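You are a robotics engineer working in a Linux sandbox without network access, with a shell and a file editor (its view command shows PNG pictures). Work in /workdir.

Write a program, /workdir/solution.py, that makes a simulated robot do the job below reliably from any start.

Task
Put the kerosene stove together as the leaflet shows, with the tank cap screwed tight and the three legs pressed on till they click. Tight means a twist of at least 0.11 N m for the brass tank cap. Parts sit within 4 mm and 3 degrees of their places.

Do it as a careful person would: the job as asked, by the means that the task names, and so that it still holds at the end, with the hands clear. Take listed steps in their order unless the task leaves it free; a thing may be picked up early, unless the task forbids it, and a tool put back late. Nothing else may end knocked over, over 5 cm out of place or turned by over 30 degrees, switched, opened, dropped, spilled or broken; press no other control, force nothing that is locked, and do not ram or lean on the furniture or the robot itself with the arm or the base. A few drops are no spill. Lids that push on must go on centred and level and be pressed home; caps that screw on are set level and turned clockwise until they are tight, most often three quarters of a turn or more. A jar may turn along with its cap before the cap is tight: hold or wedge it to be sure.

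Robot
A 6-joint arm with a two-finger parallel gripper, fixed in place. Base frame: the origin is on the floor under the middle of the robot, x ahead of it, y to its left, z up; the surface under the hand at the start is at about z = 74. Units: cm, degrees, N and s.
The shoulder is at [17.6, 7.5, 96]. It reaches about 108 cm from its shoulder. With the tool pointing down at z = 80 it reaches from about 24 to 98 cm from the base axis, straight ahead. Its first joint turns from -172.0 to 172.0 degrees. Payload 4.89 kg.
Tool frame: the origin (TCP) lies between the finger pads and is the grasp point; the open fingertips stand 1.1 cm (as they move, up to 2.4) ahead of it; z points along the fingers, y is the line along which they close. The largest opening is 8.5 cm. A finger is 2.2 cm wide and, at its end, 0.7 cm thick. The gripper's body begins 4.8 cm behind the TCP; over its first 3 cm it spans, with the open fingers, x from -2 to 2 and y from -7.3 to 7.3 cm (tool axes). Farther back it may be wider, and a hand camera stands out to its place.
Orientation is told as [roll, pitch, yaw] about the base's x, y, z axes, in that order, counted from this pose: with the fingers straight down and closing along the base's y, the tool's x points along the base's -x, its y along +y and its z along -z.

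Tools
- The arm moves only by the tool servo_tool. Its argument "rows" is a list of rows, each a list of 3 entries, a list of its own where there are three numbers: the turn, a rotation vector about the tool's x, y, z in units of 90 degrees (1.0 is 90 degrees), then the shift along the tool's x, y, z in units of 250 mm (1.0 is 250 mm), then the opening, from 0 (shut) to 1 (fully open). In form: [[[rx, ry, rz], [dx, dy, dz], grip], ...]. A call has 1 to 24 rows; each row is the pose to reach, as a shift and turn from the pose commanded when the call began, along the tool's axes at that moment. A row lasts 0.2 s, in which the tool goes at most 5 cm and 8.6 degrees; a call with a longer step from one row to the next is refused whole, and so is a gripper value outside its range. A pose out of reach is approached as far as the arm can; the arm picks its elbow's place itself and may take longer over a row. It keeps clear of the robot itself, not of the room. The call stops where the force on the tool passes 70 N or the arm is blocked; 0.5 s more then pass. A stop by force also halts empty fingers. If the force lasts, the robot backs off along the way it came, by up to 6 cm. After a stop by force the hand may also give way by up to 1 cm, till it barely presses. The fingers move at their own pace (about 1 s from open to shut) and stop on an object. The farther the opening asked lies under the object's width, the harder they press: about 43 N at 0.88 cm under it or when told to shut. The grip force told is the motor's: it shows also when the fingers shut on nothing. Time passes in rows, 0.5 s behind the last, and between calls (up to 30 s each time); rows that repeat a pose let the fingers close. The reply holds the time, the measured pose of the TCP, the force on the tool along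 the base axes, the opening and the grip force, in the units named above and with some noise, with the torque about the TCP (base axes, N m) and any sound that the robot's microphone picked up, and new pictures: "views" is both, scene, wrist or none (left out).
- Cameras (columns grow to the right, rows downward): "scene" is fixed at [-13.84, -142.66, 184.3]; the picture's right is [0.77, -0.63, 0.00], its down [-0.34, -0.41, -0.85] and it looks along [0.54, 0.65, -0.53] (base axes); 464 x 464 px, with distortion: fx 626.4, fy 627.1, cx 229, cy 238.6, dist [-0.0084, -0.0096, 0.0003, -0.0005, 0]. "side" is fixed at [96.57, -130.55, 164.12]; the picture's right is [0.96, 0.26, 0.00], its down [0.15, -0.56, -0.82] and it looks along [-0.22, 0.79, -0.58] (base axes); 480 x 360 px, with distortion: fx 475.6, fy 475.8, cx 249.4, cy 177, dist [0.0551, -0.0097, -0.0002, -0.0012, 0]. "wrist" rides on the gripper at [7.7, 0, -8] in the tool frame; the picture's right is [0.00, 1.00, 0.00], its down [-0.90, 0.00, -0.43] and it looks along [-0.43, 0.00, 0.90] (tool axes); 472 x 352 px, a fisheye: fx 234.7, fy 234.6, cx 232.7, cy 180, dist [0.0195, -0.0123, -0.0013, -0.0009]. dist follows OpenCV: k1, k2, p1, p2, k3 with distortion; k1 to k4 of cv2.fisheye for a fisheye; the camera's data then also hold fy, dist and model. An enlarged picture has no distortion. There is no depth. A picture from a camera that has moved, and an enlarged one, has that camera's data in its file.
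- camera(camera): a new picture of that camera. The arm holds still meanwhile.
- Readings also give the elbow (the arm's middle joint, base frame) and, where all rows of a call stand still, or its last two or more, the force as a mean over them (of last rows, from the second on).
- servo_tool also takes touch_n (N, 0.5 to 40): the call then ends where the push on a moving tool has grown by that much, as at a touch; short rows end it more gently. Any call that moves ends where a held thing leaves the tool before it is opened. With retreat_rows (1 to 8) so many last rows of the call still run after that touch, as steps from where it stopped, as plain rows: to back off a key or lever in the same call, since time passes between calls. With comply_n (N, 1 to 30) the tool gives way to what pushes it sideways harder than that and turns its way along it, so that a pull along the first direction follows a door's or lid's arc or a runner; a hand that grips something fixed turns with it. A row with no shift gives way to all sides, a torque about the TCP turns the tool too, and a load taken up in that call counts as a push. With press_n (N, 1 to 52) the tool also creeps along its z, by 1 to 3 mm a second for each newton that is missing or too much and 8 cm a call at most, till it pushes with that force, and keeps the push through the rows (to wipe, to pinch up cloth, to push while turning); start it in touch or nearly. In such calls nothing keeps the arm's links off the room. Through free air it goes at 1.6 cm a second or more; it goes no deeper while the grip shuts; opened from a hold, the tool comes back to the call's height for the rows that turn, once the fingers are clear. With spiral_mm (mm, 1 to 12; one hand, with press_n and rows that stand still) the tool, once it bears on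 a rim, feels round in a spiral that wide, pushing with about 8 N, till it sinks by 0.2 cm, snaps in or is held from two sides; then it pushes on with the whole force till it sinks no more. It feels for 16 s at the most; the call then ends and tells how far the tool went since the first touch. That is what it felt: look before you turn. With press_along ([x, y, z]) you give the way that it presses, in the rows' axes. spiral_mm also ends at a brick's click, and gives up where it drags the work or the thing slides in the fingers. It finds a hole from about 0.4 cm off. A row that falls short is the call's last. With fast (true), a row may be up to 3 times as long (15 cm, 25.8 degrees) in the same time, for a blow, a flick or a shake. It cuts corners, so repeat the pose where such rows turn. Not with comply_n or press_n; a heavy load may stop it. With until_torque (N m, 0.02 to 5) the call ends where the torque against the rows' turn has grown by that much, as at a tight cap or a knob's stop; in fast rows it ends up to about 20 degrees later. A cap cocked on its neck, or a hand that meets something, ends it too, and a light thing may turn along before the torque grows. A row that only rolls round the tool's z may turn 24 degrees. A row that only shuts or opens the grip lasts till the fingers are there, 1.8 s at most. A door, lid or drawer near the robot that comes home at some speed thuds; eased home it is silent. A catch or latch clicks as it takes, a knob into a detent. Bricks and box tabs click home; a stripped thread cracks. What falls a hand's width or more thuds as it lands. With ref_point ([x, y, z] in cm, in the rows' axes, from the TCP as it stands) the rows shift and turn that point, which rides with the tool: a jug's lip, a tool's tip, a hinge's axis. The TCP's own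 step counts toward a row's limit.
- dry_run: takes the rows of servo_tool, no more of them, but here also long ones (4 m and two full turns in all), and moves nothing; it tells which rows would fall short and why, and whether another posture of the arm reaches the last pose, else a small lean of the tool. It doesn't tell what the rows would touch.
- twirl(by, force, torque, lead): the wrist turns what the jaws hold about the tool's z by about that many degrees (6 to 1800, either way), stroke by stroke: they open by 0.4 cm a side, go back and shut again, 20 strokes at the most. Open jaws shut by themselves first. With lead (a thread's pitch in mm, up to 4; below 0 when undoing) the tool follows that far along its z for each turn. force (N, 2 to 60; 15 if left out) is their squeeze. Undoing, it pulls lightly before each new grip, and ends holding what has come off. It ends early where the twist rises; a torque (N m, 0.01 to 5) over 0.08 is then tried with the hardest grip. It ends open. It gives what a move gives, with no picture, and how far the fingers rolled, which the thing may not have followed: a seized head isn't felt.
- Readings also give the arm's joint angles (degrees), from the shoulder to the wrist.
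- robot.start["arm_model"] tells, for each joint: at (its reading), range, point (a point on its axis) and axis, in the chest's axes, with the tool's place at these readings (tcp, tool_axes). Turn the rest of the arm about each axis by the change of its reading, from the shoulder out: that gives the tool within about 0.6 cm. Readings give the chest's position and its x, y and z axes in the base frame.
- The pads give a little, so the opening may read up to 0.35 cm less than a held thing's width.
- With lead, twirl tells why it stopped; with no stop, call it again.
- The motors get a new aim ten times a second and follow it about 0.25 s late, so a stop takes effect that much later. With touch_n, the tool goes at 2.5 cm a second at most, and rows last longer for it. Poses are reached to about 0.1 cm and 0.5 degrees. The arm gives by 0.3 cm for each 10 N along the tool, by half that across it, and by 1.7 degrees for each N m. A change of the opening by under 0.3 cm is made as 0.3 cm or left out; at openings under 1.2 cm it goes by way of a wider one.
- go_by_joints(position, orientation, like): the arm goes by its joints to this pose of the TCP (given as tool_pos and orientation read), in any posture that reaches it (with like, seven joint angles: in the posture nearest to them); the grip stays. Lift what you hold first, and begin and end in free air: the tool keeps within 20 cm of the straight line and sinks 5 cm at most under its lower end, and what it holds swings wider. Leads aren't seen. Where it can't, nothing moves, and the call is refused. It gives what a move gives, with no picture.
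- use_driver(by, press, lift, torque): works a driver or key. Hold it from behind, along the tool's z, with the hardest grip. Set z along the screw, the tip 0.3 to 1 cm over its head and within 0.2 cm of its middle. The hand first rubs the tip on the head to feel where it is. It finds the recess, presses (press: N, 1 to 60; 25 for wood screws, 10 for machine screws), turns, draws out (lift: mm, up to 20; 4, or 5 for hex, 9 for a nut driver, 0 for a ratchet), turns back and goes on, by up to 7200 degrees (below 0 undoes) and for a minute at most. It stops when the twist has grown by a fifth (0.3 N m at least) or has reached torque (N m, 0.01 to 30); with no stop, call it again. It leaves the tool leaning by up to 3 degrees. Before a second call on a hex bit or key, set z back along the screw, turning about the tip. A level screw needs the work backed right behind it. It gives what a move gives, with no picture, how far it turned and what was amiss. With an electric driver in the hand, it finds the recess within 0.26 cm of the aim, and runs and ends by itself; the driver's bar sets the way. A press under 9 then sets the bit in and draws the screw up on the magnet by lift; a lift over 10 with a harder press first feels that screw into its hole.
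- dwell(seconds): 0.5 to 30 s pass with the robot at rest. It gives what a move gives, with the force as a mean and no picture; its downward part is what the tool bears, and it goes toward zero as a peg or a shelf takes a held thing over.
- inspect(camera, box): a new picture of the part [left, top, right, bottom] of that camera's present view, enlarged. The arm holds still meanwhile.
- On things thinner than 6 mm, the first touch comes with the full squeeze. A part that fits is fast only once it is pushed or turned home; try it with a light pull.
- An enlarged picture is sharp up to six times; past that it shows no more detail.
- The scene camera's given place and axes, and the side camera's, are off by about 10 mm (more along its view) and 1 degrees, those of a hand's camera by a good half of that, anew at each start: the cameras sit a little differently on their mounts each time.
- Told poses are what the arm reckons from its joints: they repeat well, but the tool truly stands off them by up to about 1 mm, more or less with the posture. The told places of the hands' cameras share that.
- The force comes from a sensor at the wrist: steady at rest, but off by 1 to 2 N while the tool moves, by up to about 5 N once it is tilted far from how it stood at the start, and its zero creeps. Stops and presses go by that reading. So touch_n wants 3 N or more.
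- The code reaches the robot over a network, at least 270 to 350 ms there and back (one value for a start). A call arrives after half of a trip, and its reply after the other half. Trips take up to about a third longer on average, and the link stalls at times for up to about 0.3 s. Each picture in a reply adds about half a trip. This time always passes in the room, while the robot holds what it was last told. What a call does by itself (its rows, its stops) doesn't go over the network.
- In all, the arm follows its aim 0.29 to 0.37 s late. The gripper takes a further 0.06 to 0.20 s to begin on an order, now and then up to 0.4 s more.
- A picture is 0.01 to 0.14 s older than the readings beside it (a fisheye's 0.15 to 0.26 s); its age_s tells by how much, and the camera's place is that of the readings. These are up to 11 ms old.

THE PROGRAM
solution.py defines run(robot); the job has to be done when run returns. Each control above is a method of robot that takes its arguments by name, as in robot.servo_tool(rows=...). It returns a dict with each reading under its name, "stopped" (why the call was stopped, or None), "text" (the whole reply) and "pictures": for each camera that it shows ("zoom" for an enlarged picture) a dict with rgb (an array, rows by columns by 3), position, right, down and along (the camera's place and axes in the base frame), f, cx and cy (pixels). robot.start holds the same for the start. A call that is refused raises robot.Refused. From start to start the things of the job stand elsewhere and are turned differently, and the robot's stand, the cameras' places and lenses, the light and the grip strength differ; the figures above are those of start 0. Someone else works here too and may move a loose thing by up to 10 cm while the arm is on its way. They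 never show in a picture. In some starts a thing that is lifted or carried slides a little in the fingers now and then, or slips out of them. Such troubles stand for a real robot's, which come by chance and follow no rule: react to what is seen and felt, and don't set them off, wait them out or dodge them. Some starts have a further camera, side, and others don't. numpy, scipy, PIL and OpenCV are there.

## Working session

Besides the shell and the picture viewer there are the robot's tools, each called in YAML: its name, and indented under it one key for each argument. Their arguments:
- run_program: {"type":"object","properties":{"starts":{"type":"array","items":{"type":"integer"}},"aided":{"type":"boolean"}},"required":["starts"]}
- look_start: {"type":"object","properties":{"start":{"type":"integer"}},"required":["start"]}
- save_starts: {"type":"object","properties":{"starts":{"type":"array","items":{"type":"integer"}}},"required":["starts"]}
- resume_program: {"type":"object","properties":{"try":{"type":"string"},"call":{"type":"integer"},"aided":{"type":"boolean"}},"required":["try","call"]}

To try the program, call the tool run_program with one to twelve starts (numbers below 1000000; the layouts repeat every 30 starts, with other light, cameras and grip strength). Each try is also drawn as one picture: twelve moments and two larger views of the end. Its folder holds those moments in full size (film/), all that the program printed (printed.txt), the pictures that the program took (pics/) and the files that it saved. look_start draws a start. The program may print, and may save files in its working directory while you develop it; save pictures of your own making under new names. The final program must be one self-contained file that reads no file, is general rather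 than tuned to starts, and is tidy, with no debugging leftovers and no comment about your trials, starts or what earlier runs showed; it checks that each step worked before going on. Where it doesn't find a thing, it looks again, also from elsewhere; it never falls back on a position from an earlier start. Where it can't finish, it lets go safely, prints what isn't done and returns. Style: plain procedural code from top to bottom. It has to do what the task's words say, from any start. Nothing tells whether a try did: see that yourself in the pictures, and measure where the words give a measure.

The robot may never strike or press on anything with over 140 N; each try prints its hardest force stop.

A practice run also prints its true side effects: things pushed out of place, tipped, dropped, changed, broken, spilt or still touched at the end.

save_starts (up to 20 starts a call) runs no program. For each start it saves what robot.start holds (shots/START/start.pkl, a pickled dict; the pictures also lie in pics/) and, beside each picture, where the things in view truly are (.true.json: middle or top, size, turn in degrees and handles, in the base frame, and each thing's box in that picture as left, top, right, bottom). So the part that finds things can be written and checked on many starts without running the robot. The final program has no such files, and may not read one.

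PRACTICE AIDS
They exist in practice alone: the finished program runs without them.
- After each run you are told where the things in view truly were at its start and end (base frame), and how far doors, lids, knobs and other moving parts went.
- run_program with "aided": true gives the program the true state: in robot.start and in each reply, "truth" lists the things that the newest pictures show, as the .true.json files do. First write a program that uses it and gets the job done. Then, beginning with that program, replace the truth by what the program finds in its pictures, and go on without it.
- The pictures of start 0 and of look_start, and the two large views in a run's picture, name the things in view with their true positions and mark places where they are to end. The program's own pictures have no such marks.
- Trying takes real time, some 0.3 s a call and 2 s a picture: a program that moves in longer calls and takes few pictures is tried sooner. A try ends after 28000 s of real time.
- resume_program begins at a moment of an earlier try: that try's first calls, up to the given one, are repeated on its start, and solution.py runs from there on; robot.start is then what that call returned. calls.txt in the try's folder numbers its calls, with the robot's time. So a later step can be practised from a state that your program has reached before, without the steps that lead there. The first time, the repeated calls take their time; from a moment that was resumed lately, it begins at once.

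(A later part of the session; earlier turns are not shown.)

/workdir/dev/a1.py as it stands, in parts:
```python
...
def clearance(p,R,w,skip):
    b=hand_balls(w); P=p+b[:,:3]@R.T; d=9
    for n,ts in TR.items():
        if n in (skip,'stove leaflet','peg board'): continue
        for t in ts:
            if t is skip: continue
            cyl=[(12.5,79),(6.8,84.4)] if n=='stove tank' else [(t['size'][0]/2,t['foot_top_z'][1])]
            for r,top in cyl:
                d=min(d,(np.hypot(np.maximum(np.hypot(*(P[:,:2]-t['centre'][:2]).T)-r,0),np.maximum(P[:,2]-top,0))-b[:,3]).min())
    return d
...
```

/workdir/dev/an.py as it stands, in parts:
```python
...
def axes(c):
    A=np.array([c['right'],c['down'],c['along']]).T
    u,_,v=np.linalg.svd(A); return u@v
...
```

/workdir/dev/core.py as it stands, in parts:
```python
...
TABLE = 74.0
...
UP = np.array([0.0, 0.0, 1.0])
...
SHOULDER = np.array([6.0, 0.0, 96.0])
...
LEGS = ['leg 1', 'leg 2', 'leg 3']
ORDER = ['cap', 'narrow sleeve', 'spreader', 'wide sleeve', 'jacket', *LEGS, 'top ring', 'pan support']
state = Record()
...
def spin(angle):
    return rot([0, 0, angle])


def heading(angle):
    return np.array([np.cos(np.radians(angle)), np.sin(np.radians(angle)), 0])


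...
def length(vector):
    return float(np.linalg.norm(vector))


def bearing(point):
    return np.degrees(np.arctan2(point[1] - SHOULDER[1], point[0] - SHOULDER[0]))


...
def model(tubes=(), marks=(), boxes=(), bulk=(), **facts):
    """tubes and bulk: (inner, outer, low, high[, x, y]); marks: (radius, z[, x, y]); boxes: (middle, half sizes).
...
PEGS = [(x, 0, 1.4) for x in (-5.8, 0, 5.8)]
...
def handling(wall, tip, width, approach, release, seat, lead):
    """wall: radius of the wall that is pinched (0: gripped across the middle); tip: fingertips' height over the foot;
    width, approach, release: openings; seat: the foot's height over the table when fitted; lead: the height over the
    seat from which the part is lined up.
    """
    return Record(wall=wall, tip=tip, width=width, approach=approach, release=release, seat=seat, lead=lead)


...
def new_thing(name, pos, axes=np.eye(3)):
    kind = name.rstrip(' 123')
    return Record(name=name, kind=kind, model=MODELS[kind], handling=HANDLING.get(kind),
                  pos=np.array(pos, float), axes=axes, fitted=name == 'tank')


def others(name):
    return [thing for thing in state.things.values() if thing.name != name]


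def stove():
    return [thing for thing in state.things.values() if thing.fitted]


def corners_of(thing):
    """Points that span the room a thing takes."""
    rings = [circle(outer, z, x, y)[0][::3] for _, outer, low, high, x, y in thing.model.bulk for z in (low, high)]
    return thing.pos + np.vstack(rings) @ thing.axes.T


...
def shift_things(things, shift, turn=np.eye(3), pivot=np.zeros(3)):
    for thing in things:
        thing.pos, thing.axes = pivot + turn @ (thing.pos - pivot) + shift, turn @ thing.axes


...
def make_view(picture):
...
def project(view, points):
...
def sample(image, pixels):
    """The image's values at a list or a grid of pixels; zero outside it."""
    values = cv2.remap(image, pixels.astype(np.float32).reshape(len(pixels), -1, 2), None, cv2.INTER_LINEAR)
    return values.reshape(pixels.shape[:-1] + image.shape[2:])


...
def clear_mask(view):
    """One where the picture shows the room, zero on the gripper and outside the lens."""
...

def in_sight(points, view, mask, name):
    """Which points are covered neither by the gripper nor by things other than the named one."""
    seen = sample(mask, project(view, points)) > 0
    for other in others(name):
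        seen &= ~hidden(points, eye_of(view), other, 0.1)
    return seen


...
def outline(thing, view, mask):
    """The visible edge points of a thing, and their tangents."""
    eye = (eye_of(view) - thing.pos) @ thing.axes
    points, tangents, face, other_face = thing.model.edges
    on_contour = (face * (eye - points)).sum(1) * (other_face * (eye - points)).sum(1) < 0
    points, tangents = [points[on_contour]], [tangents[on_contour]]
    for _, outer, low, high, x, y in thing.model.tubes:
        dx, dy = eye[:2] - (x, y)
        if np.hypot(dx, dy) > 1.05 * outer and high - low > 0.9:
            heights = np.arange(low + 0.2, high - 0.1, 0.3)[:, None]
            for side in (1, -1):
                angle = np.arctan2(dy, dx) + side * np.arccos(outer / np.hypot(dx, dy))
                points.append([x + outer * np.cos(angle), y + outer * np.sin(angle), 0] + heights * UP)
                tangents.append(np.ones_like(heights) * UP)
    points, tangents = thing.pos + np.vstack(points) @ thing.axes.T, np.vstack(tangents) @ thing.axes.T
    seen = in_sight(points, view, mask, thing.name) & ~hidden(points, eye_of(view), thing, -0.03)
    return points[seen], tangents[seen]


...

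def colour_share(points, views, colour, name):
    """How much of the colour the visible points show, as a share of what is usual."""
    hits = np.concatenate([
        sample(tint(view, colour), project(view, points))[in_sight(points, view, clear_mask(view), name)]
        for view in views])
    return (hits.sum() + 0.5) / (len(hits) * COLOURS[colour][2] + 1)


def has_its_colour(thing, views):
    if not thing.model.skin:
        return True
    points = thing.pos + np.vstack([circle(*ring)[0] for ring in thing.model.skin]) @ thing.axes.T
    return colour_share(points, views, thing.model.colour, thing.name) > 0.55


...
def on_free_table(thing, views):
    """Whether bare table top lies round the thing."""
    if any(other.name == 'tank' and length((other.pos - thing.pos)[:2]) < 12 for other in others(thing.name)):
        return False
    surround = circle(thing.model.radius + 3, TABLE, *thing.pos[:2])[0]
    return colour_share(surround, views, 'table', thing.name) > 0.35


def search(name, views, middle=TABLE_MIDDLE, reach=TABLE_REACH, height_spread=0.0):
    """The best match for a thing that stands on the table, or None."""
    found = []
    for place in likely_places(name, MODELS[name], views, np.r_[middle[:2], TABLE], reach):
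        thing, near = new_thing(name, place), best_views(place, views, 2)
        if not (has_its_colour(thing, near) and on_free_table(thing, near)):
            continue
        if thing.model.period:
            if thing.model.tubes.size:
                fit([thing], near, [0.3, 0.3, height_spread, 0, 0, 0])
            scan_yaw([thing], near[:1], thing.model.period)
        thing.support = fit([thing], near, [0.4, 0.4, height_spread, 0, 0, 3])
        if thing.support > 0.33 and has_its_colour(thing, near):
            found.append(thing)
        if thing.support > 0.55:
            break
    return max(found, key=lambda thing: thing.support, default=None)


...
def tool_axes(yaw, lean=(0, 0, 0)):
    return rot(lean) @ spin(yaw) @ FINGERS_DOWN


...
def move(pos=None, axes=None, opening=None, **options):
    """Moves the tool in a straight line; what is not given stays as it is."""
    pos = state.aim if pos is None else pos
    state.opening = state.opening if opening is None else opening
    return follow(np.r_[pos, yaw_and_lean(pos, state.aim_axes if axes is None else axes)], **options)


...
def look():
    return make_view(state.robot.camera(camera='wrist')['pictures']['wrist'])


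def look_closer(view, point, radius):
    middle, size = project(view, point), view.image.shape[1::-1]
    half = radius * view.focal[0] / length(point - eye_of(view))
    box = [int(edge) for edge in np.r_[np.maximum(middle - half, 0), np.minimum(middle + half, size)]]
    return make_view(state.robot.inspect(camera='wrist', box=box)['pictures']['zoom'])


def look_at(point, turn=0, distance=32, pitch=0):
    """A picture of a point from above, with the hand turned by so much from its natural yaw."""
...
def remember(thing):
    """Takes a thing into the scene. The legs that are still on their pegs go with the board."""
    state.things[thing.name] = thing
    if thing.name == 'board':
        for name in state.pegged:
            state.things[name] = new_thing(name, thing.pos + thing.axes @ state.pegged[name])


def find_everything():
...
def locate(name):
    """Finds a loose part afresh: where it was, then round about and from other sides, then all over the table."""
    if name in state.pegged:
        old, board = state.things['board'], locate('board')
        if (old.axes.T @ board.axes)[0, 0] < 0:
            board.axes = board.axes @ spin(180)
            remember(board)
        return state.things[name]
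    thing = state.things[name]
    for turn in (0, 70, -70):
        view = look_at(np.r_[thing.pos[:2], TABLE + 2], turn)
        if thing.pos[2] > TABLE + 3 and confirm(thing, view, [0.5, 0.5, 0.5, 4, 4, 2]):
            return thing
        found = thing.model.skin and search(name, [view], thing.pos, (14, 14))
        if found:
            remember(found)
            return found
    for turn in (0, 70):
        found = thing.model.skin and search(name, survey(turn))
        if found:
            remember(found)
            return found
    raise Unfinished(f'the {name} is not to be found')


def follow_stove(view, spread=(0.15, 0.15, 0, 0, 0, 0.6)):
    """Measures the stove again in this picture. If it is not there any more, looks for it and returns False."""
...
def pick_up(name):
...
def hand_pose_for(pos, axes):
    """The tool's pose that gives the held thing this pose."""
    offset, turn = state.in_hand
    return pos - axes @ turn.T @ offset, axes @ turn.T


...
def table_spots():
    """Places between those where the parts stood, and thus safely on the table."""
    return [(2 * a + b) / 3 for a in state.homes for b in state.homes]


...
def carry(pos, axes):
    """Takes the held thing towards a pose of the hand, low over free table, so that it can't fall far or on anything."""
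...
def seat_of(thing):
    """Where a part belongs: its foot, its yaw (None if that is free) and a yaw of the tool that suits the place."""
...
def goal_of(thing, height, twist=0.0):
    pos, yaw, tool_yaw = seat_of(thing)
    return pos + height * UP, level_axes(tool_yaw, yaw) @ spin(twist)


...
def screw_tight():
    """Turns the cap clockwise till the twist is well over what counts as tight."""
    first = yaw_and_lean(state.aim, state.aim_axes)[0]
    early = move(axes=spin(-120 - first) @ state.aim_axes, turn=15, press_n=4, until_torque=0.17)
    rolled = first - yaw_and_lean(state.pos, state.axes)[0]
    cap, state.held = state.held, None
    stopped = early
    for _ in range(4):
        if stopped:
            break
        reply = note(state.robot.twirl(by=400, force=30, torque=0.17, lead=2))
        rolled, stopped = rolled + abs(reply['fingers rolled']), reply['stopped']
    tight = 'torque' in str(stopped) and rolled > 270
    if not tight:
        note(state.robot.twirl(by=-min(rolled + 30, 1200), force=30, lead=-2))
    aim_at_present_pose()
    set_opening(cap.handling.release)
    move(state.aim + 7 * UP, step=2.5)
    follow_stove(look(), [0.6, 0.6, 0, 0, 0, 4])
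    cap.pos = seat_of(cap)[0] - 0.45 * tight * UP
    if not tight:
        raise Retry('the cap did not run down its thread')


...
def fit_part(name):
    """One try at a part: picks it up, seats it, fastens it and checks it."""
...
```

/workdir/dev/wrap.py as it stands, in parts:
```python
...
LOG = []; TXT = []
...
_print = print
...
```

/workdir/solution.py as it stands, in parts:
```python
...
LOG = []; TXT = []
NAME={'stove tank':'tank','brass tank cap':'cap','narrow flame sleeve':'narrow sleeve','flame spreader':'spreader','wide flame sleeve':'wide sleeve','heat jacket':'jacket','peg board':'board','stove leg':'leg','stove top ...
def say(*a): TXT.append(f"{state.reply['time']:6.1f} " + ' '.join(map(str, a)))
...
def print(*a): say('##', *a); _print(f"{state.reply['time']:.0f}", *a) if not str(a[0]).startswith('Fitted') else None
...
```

View /workdir/dev/t.png

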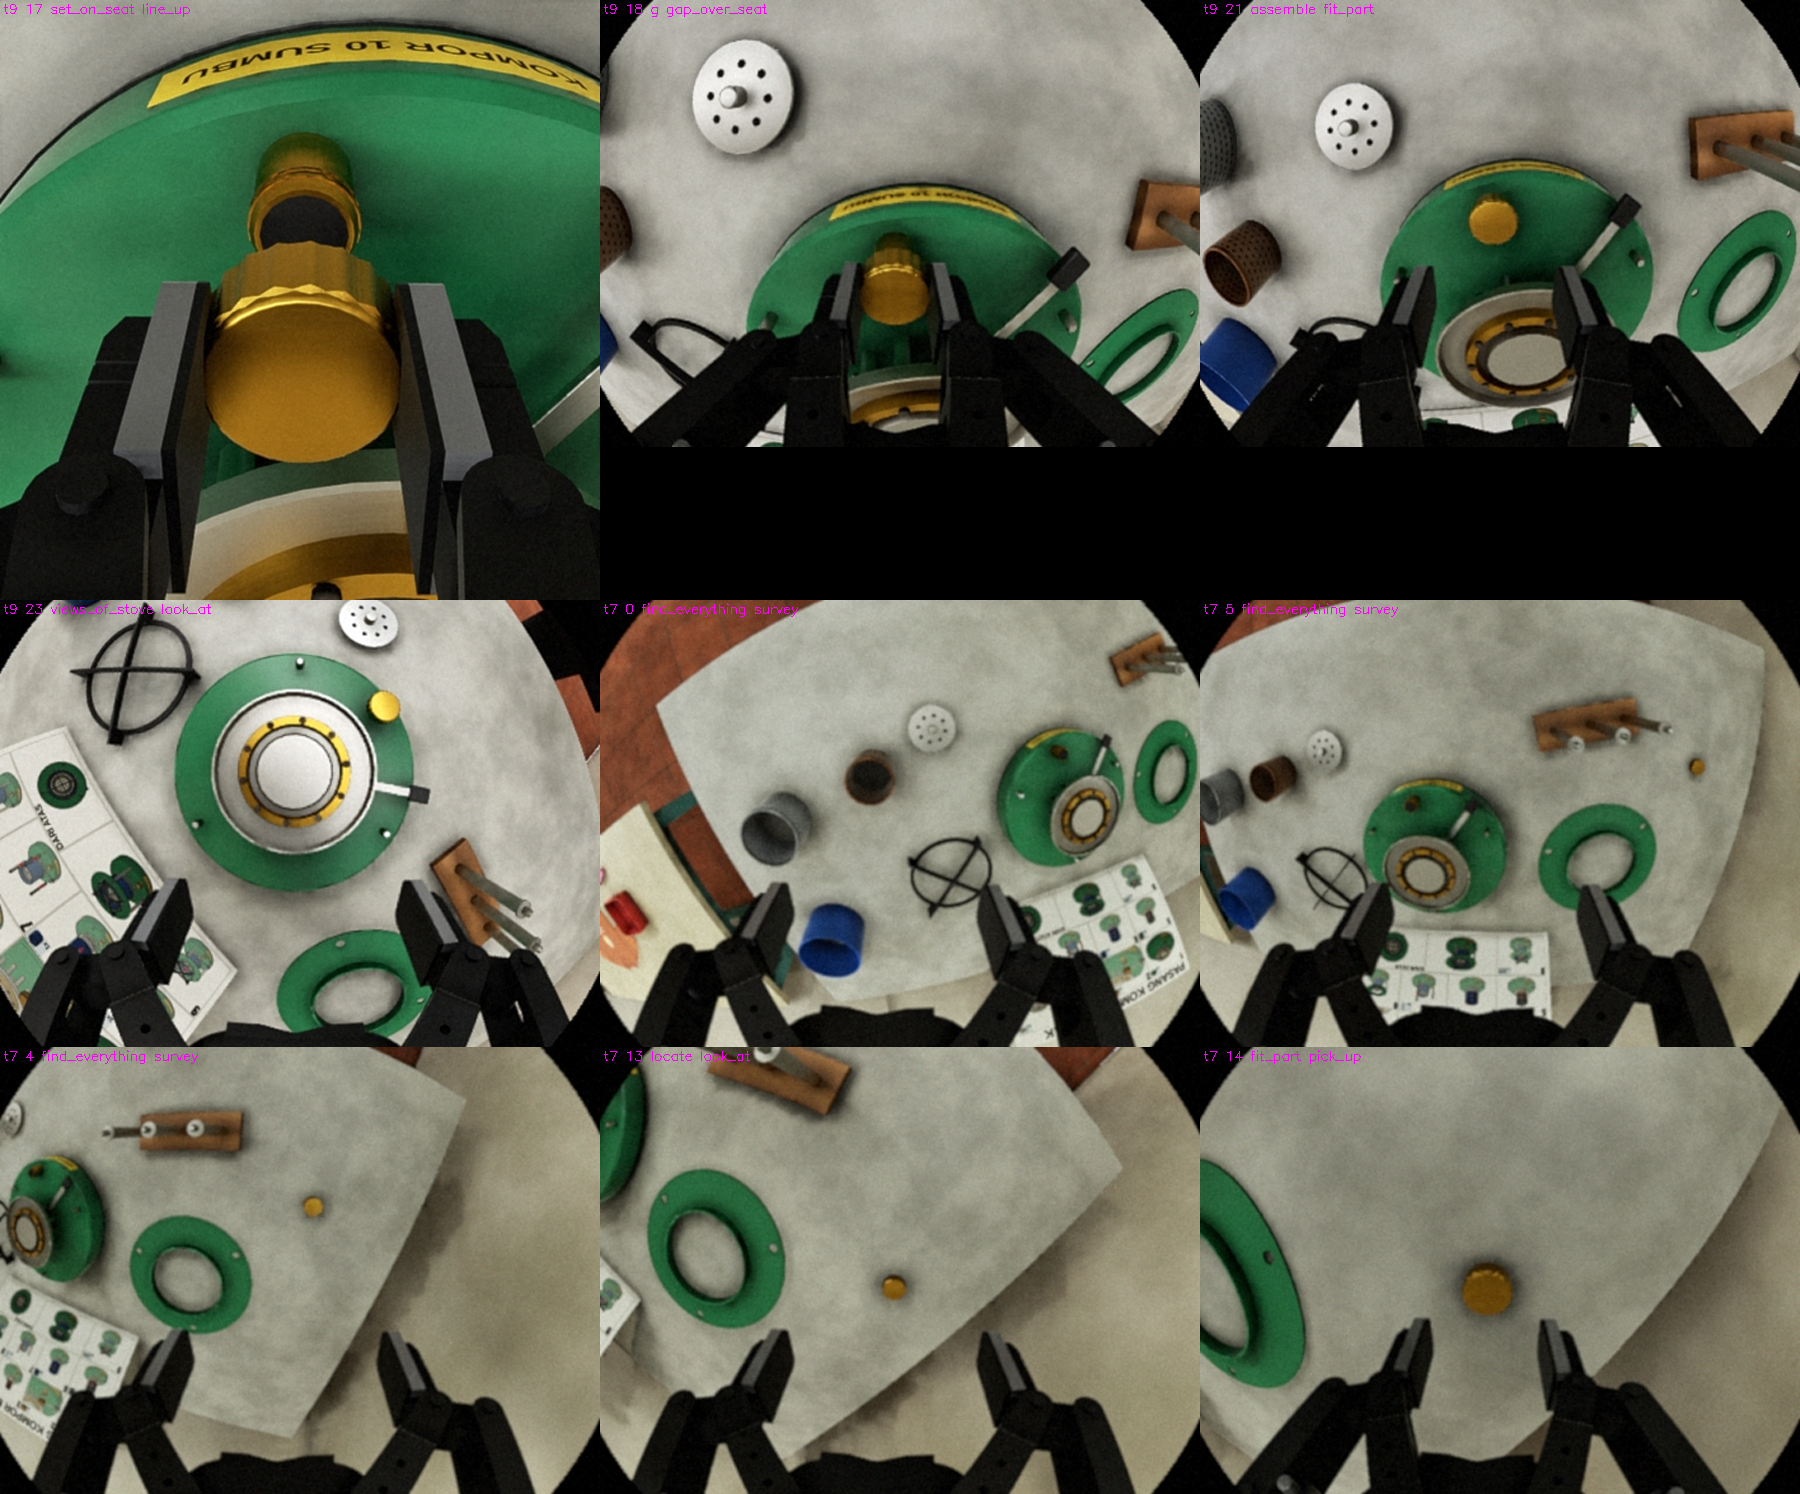

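```bash
cd /workdir/dev; ls -l --time-style=full-iso ../runs/022_start{1,7}/{solution.py,trace.txt} | cut -c30-; python3 - <<'E'
import pickle
L=pickle.load(open('/workdir/runs/022_start5/log.pkl','rb'))
for t in L[2]['truth']:
    if t['name'] in('stove leaflet','stove leg','flame spreader','brass tank cap'): print(t)
s=open('core.py').read()
def rep(a,b,n=1):
    global s
    assert s.count(a)>=1,(a,s.count(a))
    s=s.replace(a,b)
rep('''    return colour_share(surround, views, 'table', thing.name) > 0.35
''','''    return colour_share(surround, views, 'table', thing.name) > 0.6


def with_its_legs(thing):
    """The thing and, if it is the board, the legs that are still on its pegs."""
    pegs = state.pegged.items() if thing.name == 'board' else ()
    return [thing] + [new_thing(name, thing.pos + thing.axes @ peg) for name, peg in pegs]
''')
rep('''        thing.support = fit([thing], near, [0.4, 0.4, height_spread, 0, 0, 3])
''','''        if name in state.things and (state.things[name].axes.T @ thing.axes)[0, 0] < 0 and name == 'board':
            thing.axes = thing.axes @ spin(180)
        thing.support = fit(with_its_legs(thing), near, [0.4, 0.4, height_spread, 0, 0, 3])
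''')
rep('''    """Takes a thing into the scene. The legs that are still on their pegs go with the board."""
    state.things[thing.name] = thing
    if thing.name == 'board':
        for name in state.pegged:
            state.things[name] = new_thing(name, thing.pos + thing.axes @ state.pegged[name])
''','''    state.things.update({part.name: part for part in with_its_legs(thing)})
''')
rep('''        old, board = state.things['board'], locate('board')
        if (old.axes.T @ board.axes)[0, 0] < 0:
            board.axes = board.axes @ spin(180)
            remember(board)
''','''        locate('board')
''')
rep('''    follow_stove(look(), [0.6, 0.6, 0, 0, 0, 4])
    cap.pos = seat_of(cap)[0] - 0.45 * tight * UP
''','''    # The tank may have turned a little about the cap, which stayed under the hand.
    neck = np.r_[state.pos[:2], seat_of(cap)[0][2]]
    shift_things(stove(), neck - seat_of(cap)[0])
    fit(stove(), [look()], [0.15, 0.15, 0, 0, 0, 4], neck)
    cap.pos, cap.axes = seat_of(cap)[0] - 0.45 * tight * UP, np.eye(3)
''')
open('core.py','w').write(s)
E
cat > tsurvey.py <<'E'
import sys,glob,pickle,numpy as np
exec(open('/workdir/dev/core.py').read()); np.set_printoptions(suppress=True,precision=2,legacy='1.25')
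NAME={'stove tank':'tank','brass tank cap':'cap','narrow flame sleeve':'narrow sleeve','flame spreader':'spreader','wide flame sleeve':'wide sleeve','heat jacket':'jacket','peg board':'board','stove leg':'leg','stove top ring':'top ring','pan support':'pan support'}
def load(l):
    state.pos,state.axes,state.reply=l['pos'],l['axes'],{'opening':l['opening']}
    return make_view(l['cam'])
if __name__=='__main__':
  _fit=fit; ALL=[]
  def fit(things,views,spread,*a,**k):
    s=_fit(things,views,spread,*a,**k)
    if spread[5]==3: ALL.append((things[0].name,round(s,2),things[0].pos[:2].round(0)))
    return s
  _cs=colour_share; SH={}
  def colour_share(p,v,c,n):
    r=_cs(p,v,c,n)
    if c=='table': SH.setdefault(n,[]).append(round(float(r),2))
    return r
  for r in sys.argv[1:]:
    L=pickle.load(open(r+'/log.pkl','rb')); l=L[11]
    vars(state).update(things={},pegged=dict(zip(LEGS,PEGS)),mount=l['mount'],held=None)
    p,a,_=l['things']['tank']; state.things['tank']=new_thing('tank',p,a)
    views=[load(x) for x in L[:6]]; truth={NAME.get(t['name']):t for x in L[:6] for t in (x['truth'] or [])}
    out=[]; ALL.clear(); SH.clear()
    for name in ['top ring', 'jacket', 'board', 'pan support', 'narrow sleeve', 'wide sleeve', 'cap', 'spreader']:
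        t=search(name,views)
        if t: remember(t)
        e=length(t.pos[:2]-truth[name]['centre'][:2]) if t and name in truth else -1
        out.append(f"{name[:4]} {t and round(t.support,2)}"+(f' ERR {e:.1f}' if not 0<=e<0.5 else '')+f" {[a[1] for a in ALL if a[0]==name and (not t or length(a[2]-t.pos[:2])>2)] or ''}")
    print(r[-11:],' '.join(out)); print('      ',{k[:4]:v for k,v in SH.items() if min(v)<0.85})
E
python3 tsurvey.py ../runs/021* ../runs/022*
```

```text
6 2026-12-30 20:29:14.202905314 +0000 ../runs/022_start1/solution.py
3 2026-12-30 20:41:57.161573167 +0000 ../runs/022_start1/trace.txt
6 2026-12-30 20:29:00.067621295 +0000 ../runs/022_start7/solution.py
7 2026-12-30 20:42:51.998971418 +0000 ../runs/022_start7/trace.txt
{'name': 'flame spreader', 'centre': [63.6, -18.3, 75.1], 'size': [7.4, 7.4, 2.2], 'yaw': -92.0, 'tilt': 0, 'foot_top_z': [74.0, 76.2]}
{'name': 'brass tank cap', 'centre': [63.2, 41.2, 74.7], 'size': [2.9, 2.9, 1.5], 'yaw': 81.0, 'tilt': 0, 'foot_top_z': [74.0, 75.5]}
{'name': 'stove leg', 'centre': [62.4, 28.7, 82.6], 'size': [1.9, 1.9, 14.4], 'yaw': -125.0, 'tilt': 0, 'foot_top_z': [75.4, 89.8]}
{'name': 'stove leg', 'centre': [59.1, 24.0, 82.6], 'size': [1.9, 1.9, 14.4], 'yaw': -125.0, 'tilt': 0, 'foot_top_z': [75.4, 89.8]}
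{'name': 'stove leg', 'centre': [55.8, 19.2, 82.6], 'size': [1.9, 1.9, 14.4], 'yaw': -125.0, 'tilt': 0, 'foot_top_z': [75.4, 89.8]}
{'name': 'stove leaflet', 'centre': [105.7, -0.2, 87.3], 'size': [42.0, 19.3, 26.5], 'yaw': -91.0, 'tilt': 0, 'foot_top_z': [74.0, 100.5]}
/021_start0 top  0.79  jack 0.76  boar 0.58  pan  0.76  narr 0.57  wide 0.6  cap 0.69  spre 0.7 
       {'jack': [0.72]}
021_start19 top  0.68  jack 0.61  boar 0.45 [0.35, 0.3] pan  0.72  narr 0.56  wide 0.53  cap 0.7  spre 0.64 
       {'jack': [0.7], 'boar': [0.99, 0.9, 0.34, 0.92], 'wide': [0.77]}
/021_start3 top  0.78  jack 0.68  boar 0.6  pan  0.73  narr 0.61  wide 0.59  cap 0.72  spre 0.76 
       {'jack': [0.69]}
/021_start8 top  0.78  jack 0.75  boar 0.61  pan  0.74  narr 0.59  wide 0.57  cap 0.71  spre 0.75 
       {'jack': [0.71]}
/022_start1 top  0.68  jack 0.62  boar 0.5 [0.19] pan  0.71  narr 0.55 [0.11, 0.14] wide 0.53 [0.14, 0.1] cap 0.62  spre 0.55 
       {'jack': [0.69], 'boar': [0.99, 0.98, 0.31, 0.42], 'narr': [0.87, 0.84, 0.68, 0.55], 'wide': [0.82, 1.0, 0.84]}
022_start10 top  0.71  jack 0.66  boar 0.5  pan  0.72  narr 0.58  wide 0.51  cap 0.74  spre 0.64 [0.1]
       {'jack': [0.7], 'boar': [0.35, 0.99, 0.42, 0.28], 'narr': [0.83], 'spre': [0.78, 1.0]}
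/022_start2 top  0.73  jack 0.72  boar 0.55  pan  0.73  narr 0.5 [0.08, 0.15] wide 0.56  cap 0.67  spre 0.58 
       {'jack': [0.73], 'narr': [0.93, 0.71, 0.46, 0.86], 'wide': [0.84]}
/022_start4 top  0.79  jack 0.72  boar 0.62  pan  0.74  narr 0.63  wide 0.59  cap 0.7  spre 0.71 
       {'jack': [0.68], 'wide': [0.79]}
/022_start5 top  0.76  jack 0.75  boar 0.63  pan  0.75  narr 0.57  wide 0.55  cap 0.72  spre 0.77 
       {'jack': [0.71]}
/022_start6 top  0.78  jack 0.74  boar 0.57  pan  0.75  narr 0.64  wide 0.6  cap 0.74  spre 0.71 
       {'jack': [0.69], 'wide': [0.81]}
/022_start7 top  0.65  jack 0.65  boar 0.48 [0.34] pan  0.72  narr 0.59  wide 0.5  cap 0.68  spre 0.59 
       {'jack': [0.69], 'boar': [0.98, 0.93, 0.43, 0.37], 'wide': [0.79]}
/022_start9 top  0.76  jack 0.7  boar 0.67  pan  0.76  narr 0.53 [0.19, 0.18] wide 0.65  cap 0.71  spre 0.67 
       {'jack': [0.69], 'narr': [0.91, 0.84, 0.66]}
```

```bash
cd /workdir/dev; python3 - <<'E'
s=open('core.py').read()
def rep(a,b,n=1):
    global s
    assert s.count(a)>=1,(a,s.count(a))
    s=s.replace(a,b)
rep('''def in_sight(points, view, mask, name):
    """Which points are covered neither by the gripper nor by things other than the named one."""
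    seen = sample(mask, project(view, points)) > 0
    for other in others(name):
''','''def in_sight(points, view, mask, things):
    """Which points are covered neither by the gripper nor by these things."""
    seen = sample(mask, project(view, points)) > 0
    for other in things:
''')
rep("in_sight(points, view, mask, thing.name) &","in_sight(points, view, mask, others(thing.name)) &")
rep('''def colour_share(points, views, colour, name):
    """How much of the colour the visible points show, as a share of what is usual."""''','''def colour_share(points, views, colour, covers):
    """How much of the colour the points show where nothing covers them, as a share of what is usual."""''')
rep("clear_mask(view), name)]","clear_mask(view), covers)]")
rep("thing.model.colour, thing.name) > 0.55","thing.model.colour, others(thing.name)) > 0.55")
rep("'table', thing.name) > 0.6","'table', [thing, *others(thing.name)]) > 0.6")
open('core.py','w').write(s)
E
sed -i "s/SH.setdefault(n,\[\])/SH.setdefault(n[0].name,[])/" tsurvey.py; python3 tsurvey.py ../runs/021_start19 ../runs/022_start{2,7}
cat > drop1.py <<'E'

# ======== DROP EXPERIMENT
def truth_of(thing):
    c = [u for u in state.truth if NAME.get(u['name']) == thing.kind and all(length(np.array(u['centre']) - o.pos - 7.2 * UP) > 1 for o in others(thing.name) if o.kind == 'leg')]
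    return c and min(c, key=lambda u: length(thing.pos[:2] - u['centre'][:2]))
def assemble():
    find_everything()
    rng = np.random.default_rng(int(abs(state.mount).sum() * 1e5))
    k = STAGES.get(tuple(np.round(robot_start[:2], 0)), rng.integers(1, 10))
    k = int(rng.choice([1, 2, 3, 4, 5, 6, 8, 8, 9]))
    for name in ORDER[1:k]:
        for _ in range(3):
            try: fit_part(name); break
            except Retry as e: print('retry', e)
    tank = state.things['tank']
    for i, name in enumerate([ORDER[k], 'cap'] + [n for n in ORDER[k + 1:] if n != 'leg 3']):
      try:
        for _ in range(3):
            try: thing = pick_up(name); break
            except Retry as e: print('retry', e)
        else: continue
        over = i == 0 or (name in ('cap', 'leg 2') and rng.random() < 0.4)
        if over:
            pos, axes = hand_pose_for(*goal_of(thing, thing.handling.lead))
            d = (thing.pos - seat_of(thing)[0]) * [1, 1, 0]; d /= length(d)
            if name == 'cap' or name in LEGS: d = (seat_of(thing)[0] - tank.pos) * [1, 1, 0] / 10.6
            off = rng.uniform(0.5, 3) if thing.kind in ('cap', 'leg') else rng.uniform(2, 11)
            carry(pos + d * (off + 3), axes)
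            top = max(p.pos[2] + p.model.height for p in stove())
            if thing.kind not in ('cap', 'leg'): move(state.aim + max(0, top + 2.5 - thing.pos[2]) * UP)
            goal, lean = state.aim - 6 * d, state.aim_axes
            if thing.kind in ('cap', 'leg'): goal = state.aim - (3 + off) * d
        else:
            spots = [s for s in table_spots() if 40 < length((s - SHOULDER)[:2]) < 70]
            taken = np.vstack([corners_of(o)[:, :2] for o in others(name)])
            spot = max(spots, key=lambda s: min(np.linalg.norm(taken - s[:2], axis=1).min(), length((s - tank.pos)[:2]) - 13, 16) + 4 * rng.random())
            tilt = rng.choice([0, 35, 55]) if name not in LEGS else 0
            carry(np.r_[spot[:2], state.pos[2] + rng.uniform(3, 12) + 0.1 * tilt + (10 if name == 'top ring' and tilt else 0)], tool_axes(bearing(spot)))
            move(axes=tool_axes(bearing(spot), -tilt * heading(bearing(spot) + 90)))
            goal = state.aim + 4 * heading(rng.uniform(0, 360))
        where = thing.pos.copy(); state.held = None
        move(goal, opening=min(8.5, state.reply['opening'] + 1.0), step=1.2)
        move(state.aim + 4 * UP, opening=min(8.5, state.reply['opening'] + 2.0))
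        thing.pos = np.r_[where[:2], TABLE]
        first = len(LOG)
        for turn in (0, 70, -70): look_at(np.r_[where[:2], TABLE + 5], turn, 34)
        u = truth_of(thing)
        if u:
            for turn in (0, 70):
                v = look_at(np.array(u['centre']), turn, 26); look_closer(v, np.array(u['centre']), thing.model.radius + thing.model.height / 2 + 1)
            thing.pos, thing.axes = np.r_[u['centre'][:2], u['foot_top_z'][1] - thing.model.height], np.eye(3)
            if thing.kind == 'leg': del state.things[name]
        LOG[first]['drop'] = (name, where, u)
        _print('DROP', name, 'over' if over else 'table', first, 'from', where - tank.pos, '->', u and (np.array(u['centre']) - tank.pos, u['tilt'], 'rolled', round(length((u['centre'] - where)[:2]))))
      except (Retry, Unfinished) as e:
        print('skip', name, e); state.held = None
STAGES = {}; robot_start = np.zeros(3)
E
cat core.py wrap.py drop1.py > ../solution.py
```

```text
021_start19 top  0.68  jack 0.61  boar 0.45 [0.35, 0.3] pan  0.72  narr 0.56  wide 0.53  cap 0.7  spre 0.64 
       {'boar': [0.99, 0.9, 0.34, 0.92]}
/022_start2 top  0.73  jack 0.72  boar 0.55  pan  0.73  narr 0.5 [0.08, 0.15] wide 0.56  cap 0.67  spre 0.58 
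       {'narr': [1.0, 0.78, 0.52, 0.91]}
/022_start7 top  0.65  jack 0.65  boar 0.48 [0.34] pan  0.72  narr 0.59  wide 0.5  cap 0.68  spre 0.59 
       {'boar': [0.98, 0.93, 0.43, 0.37]}
```

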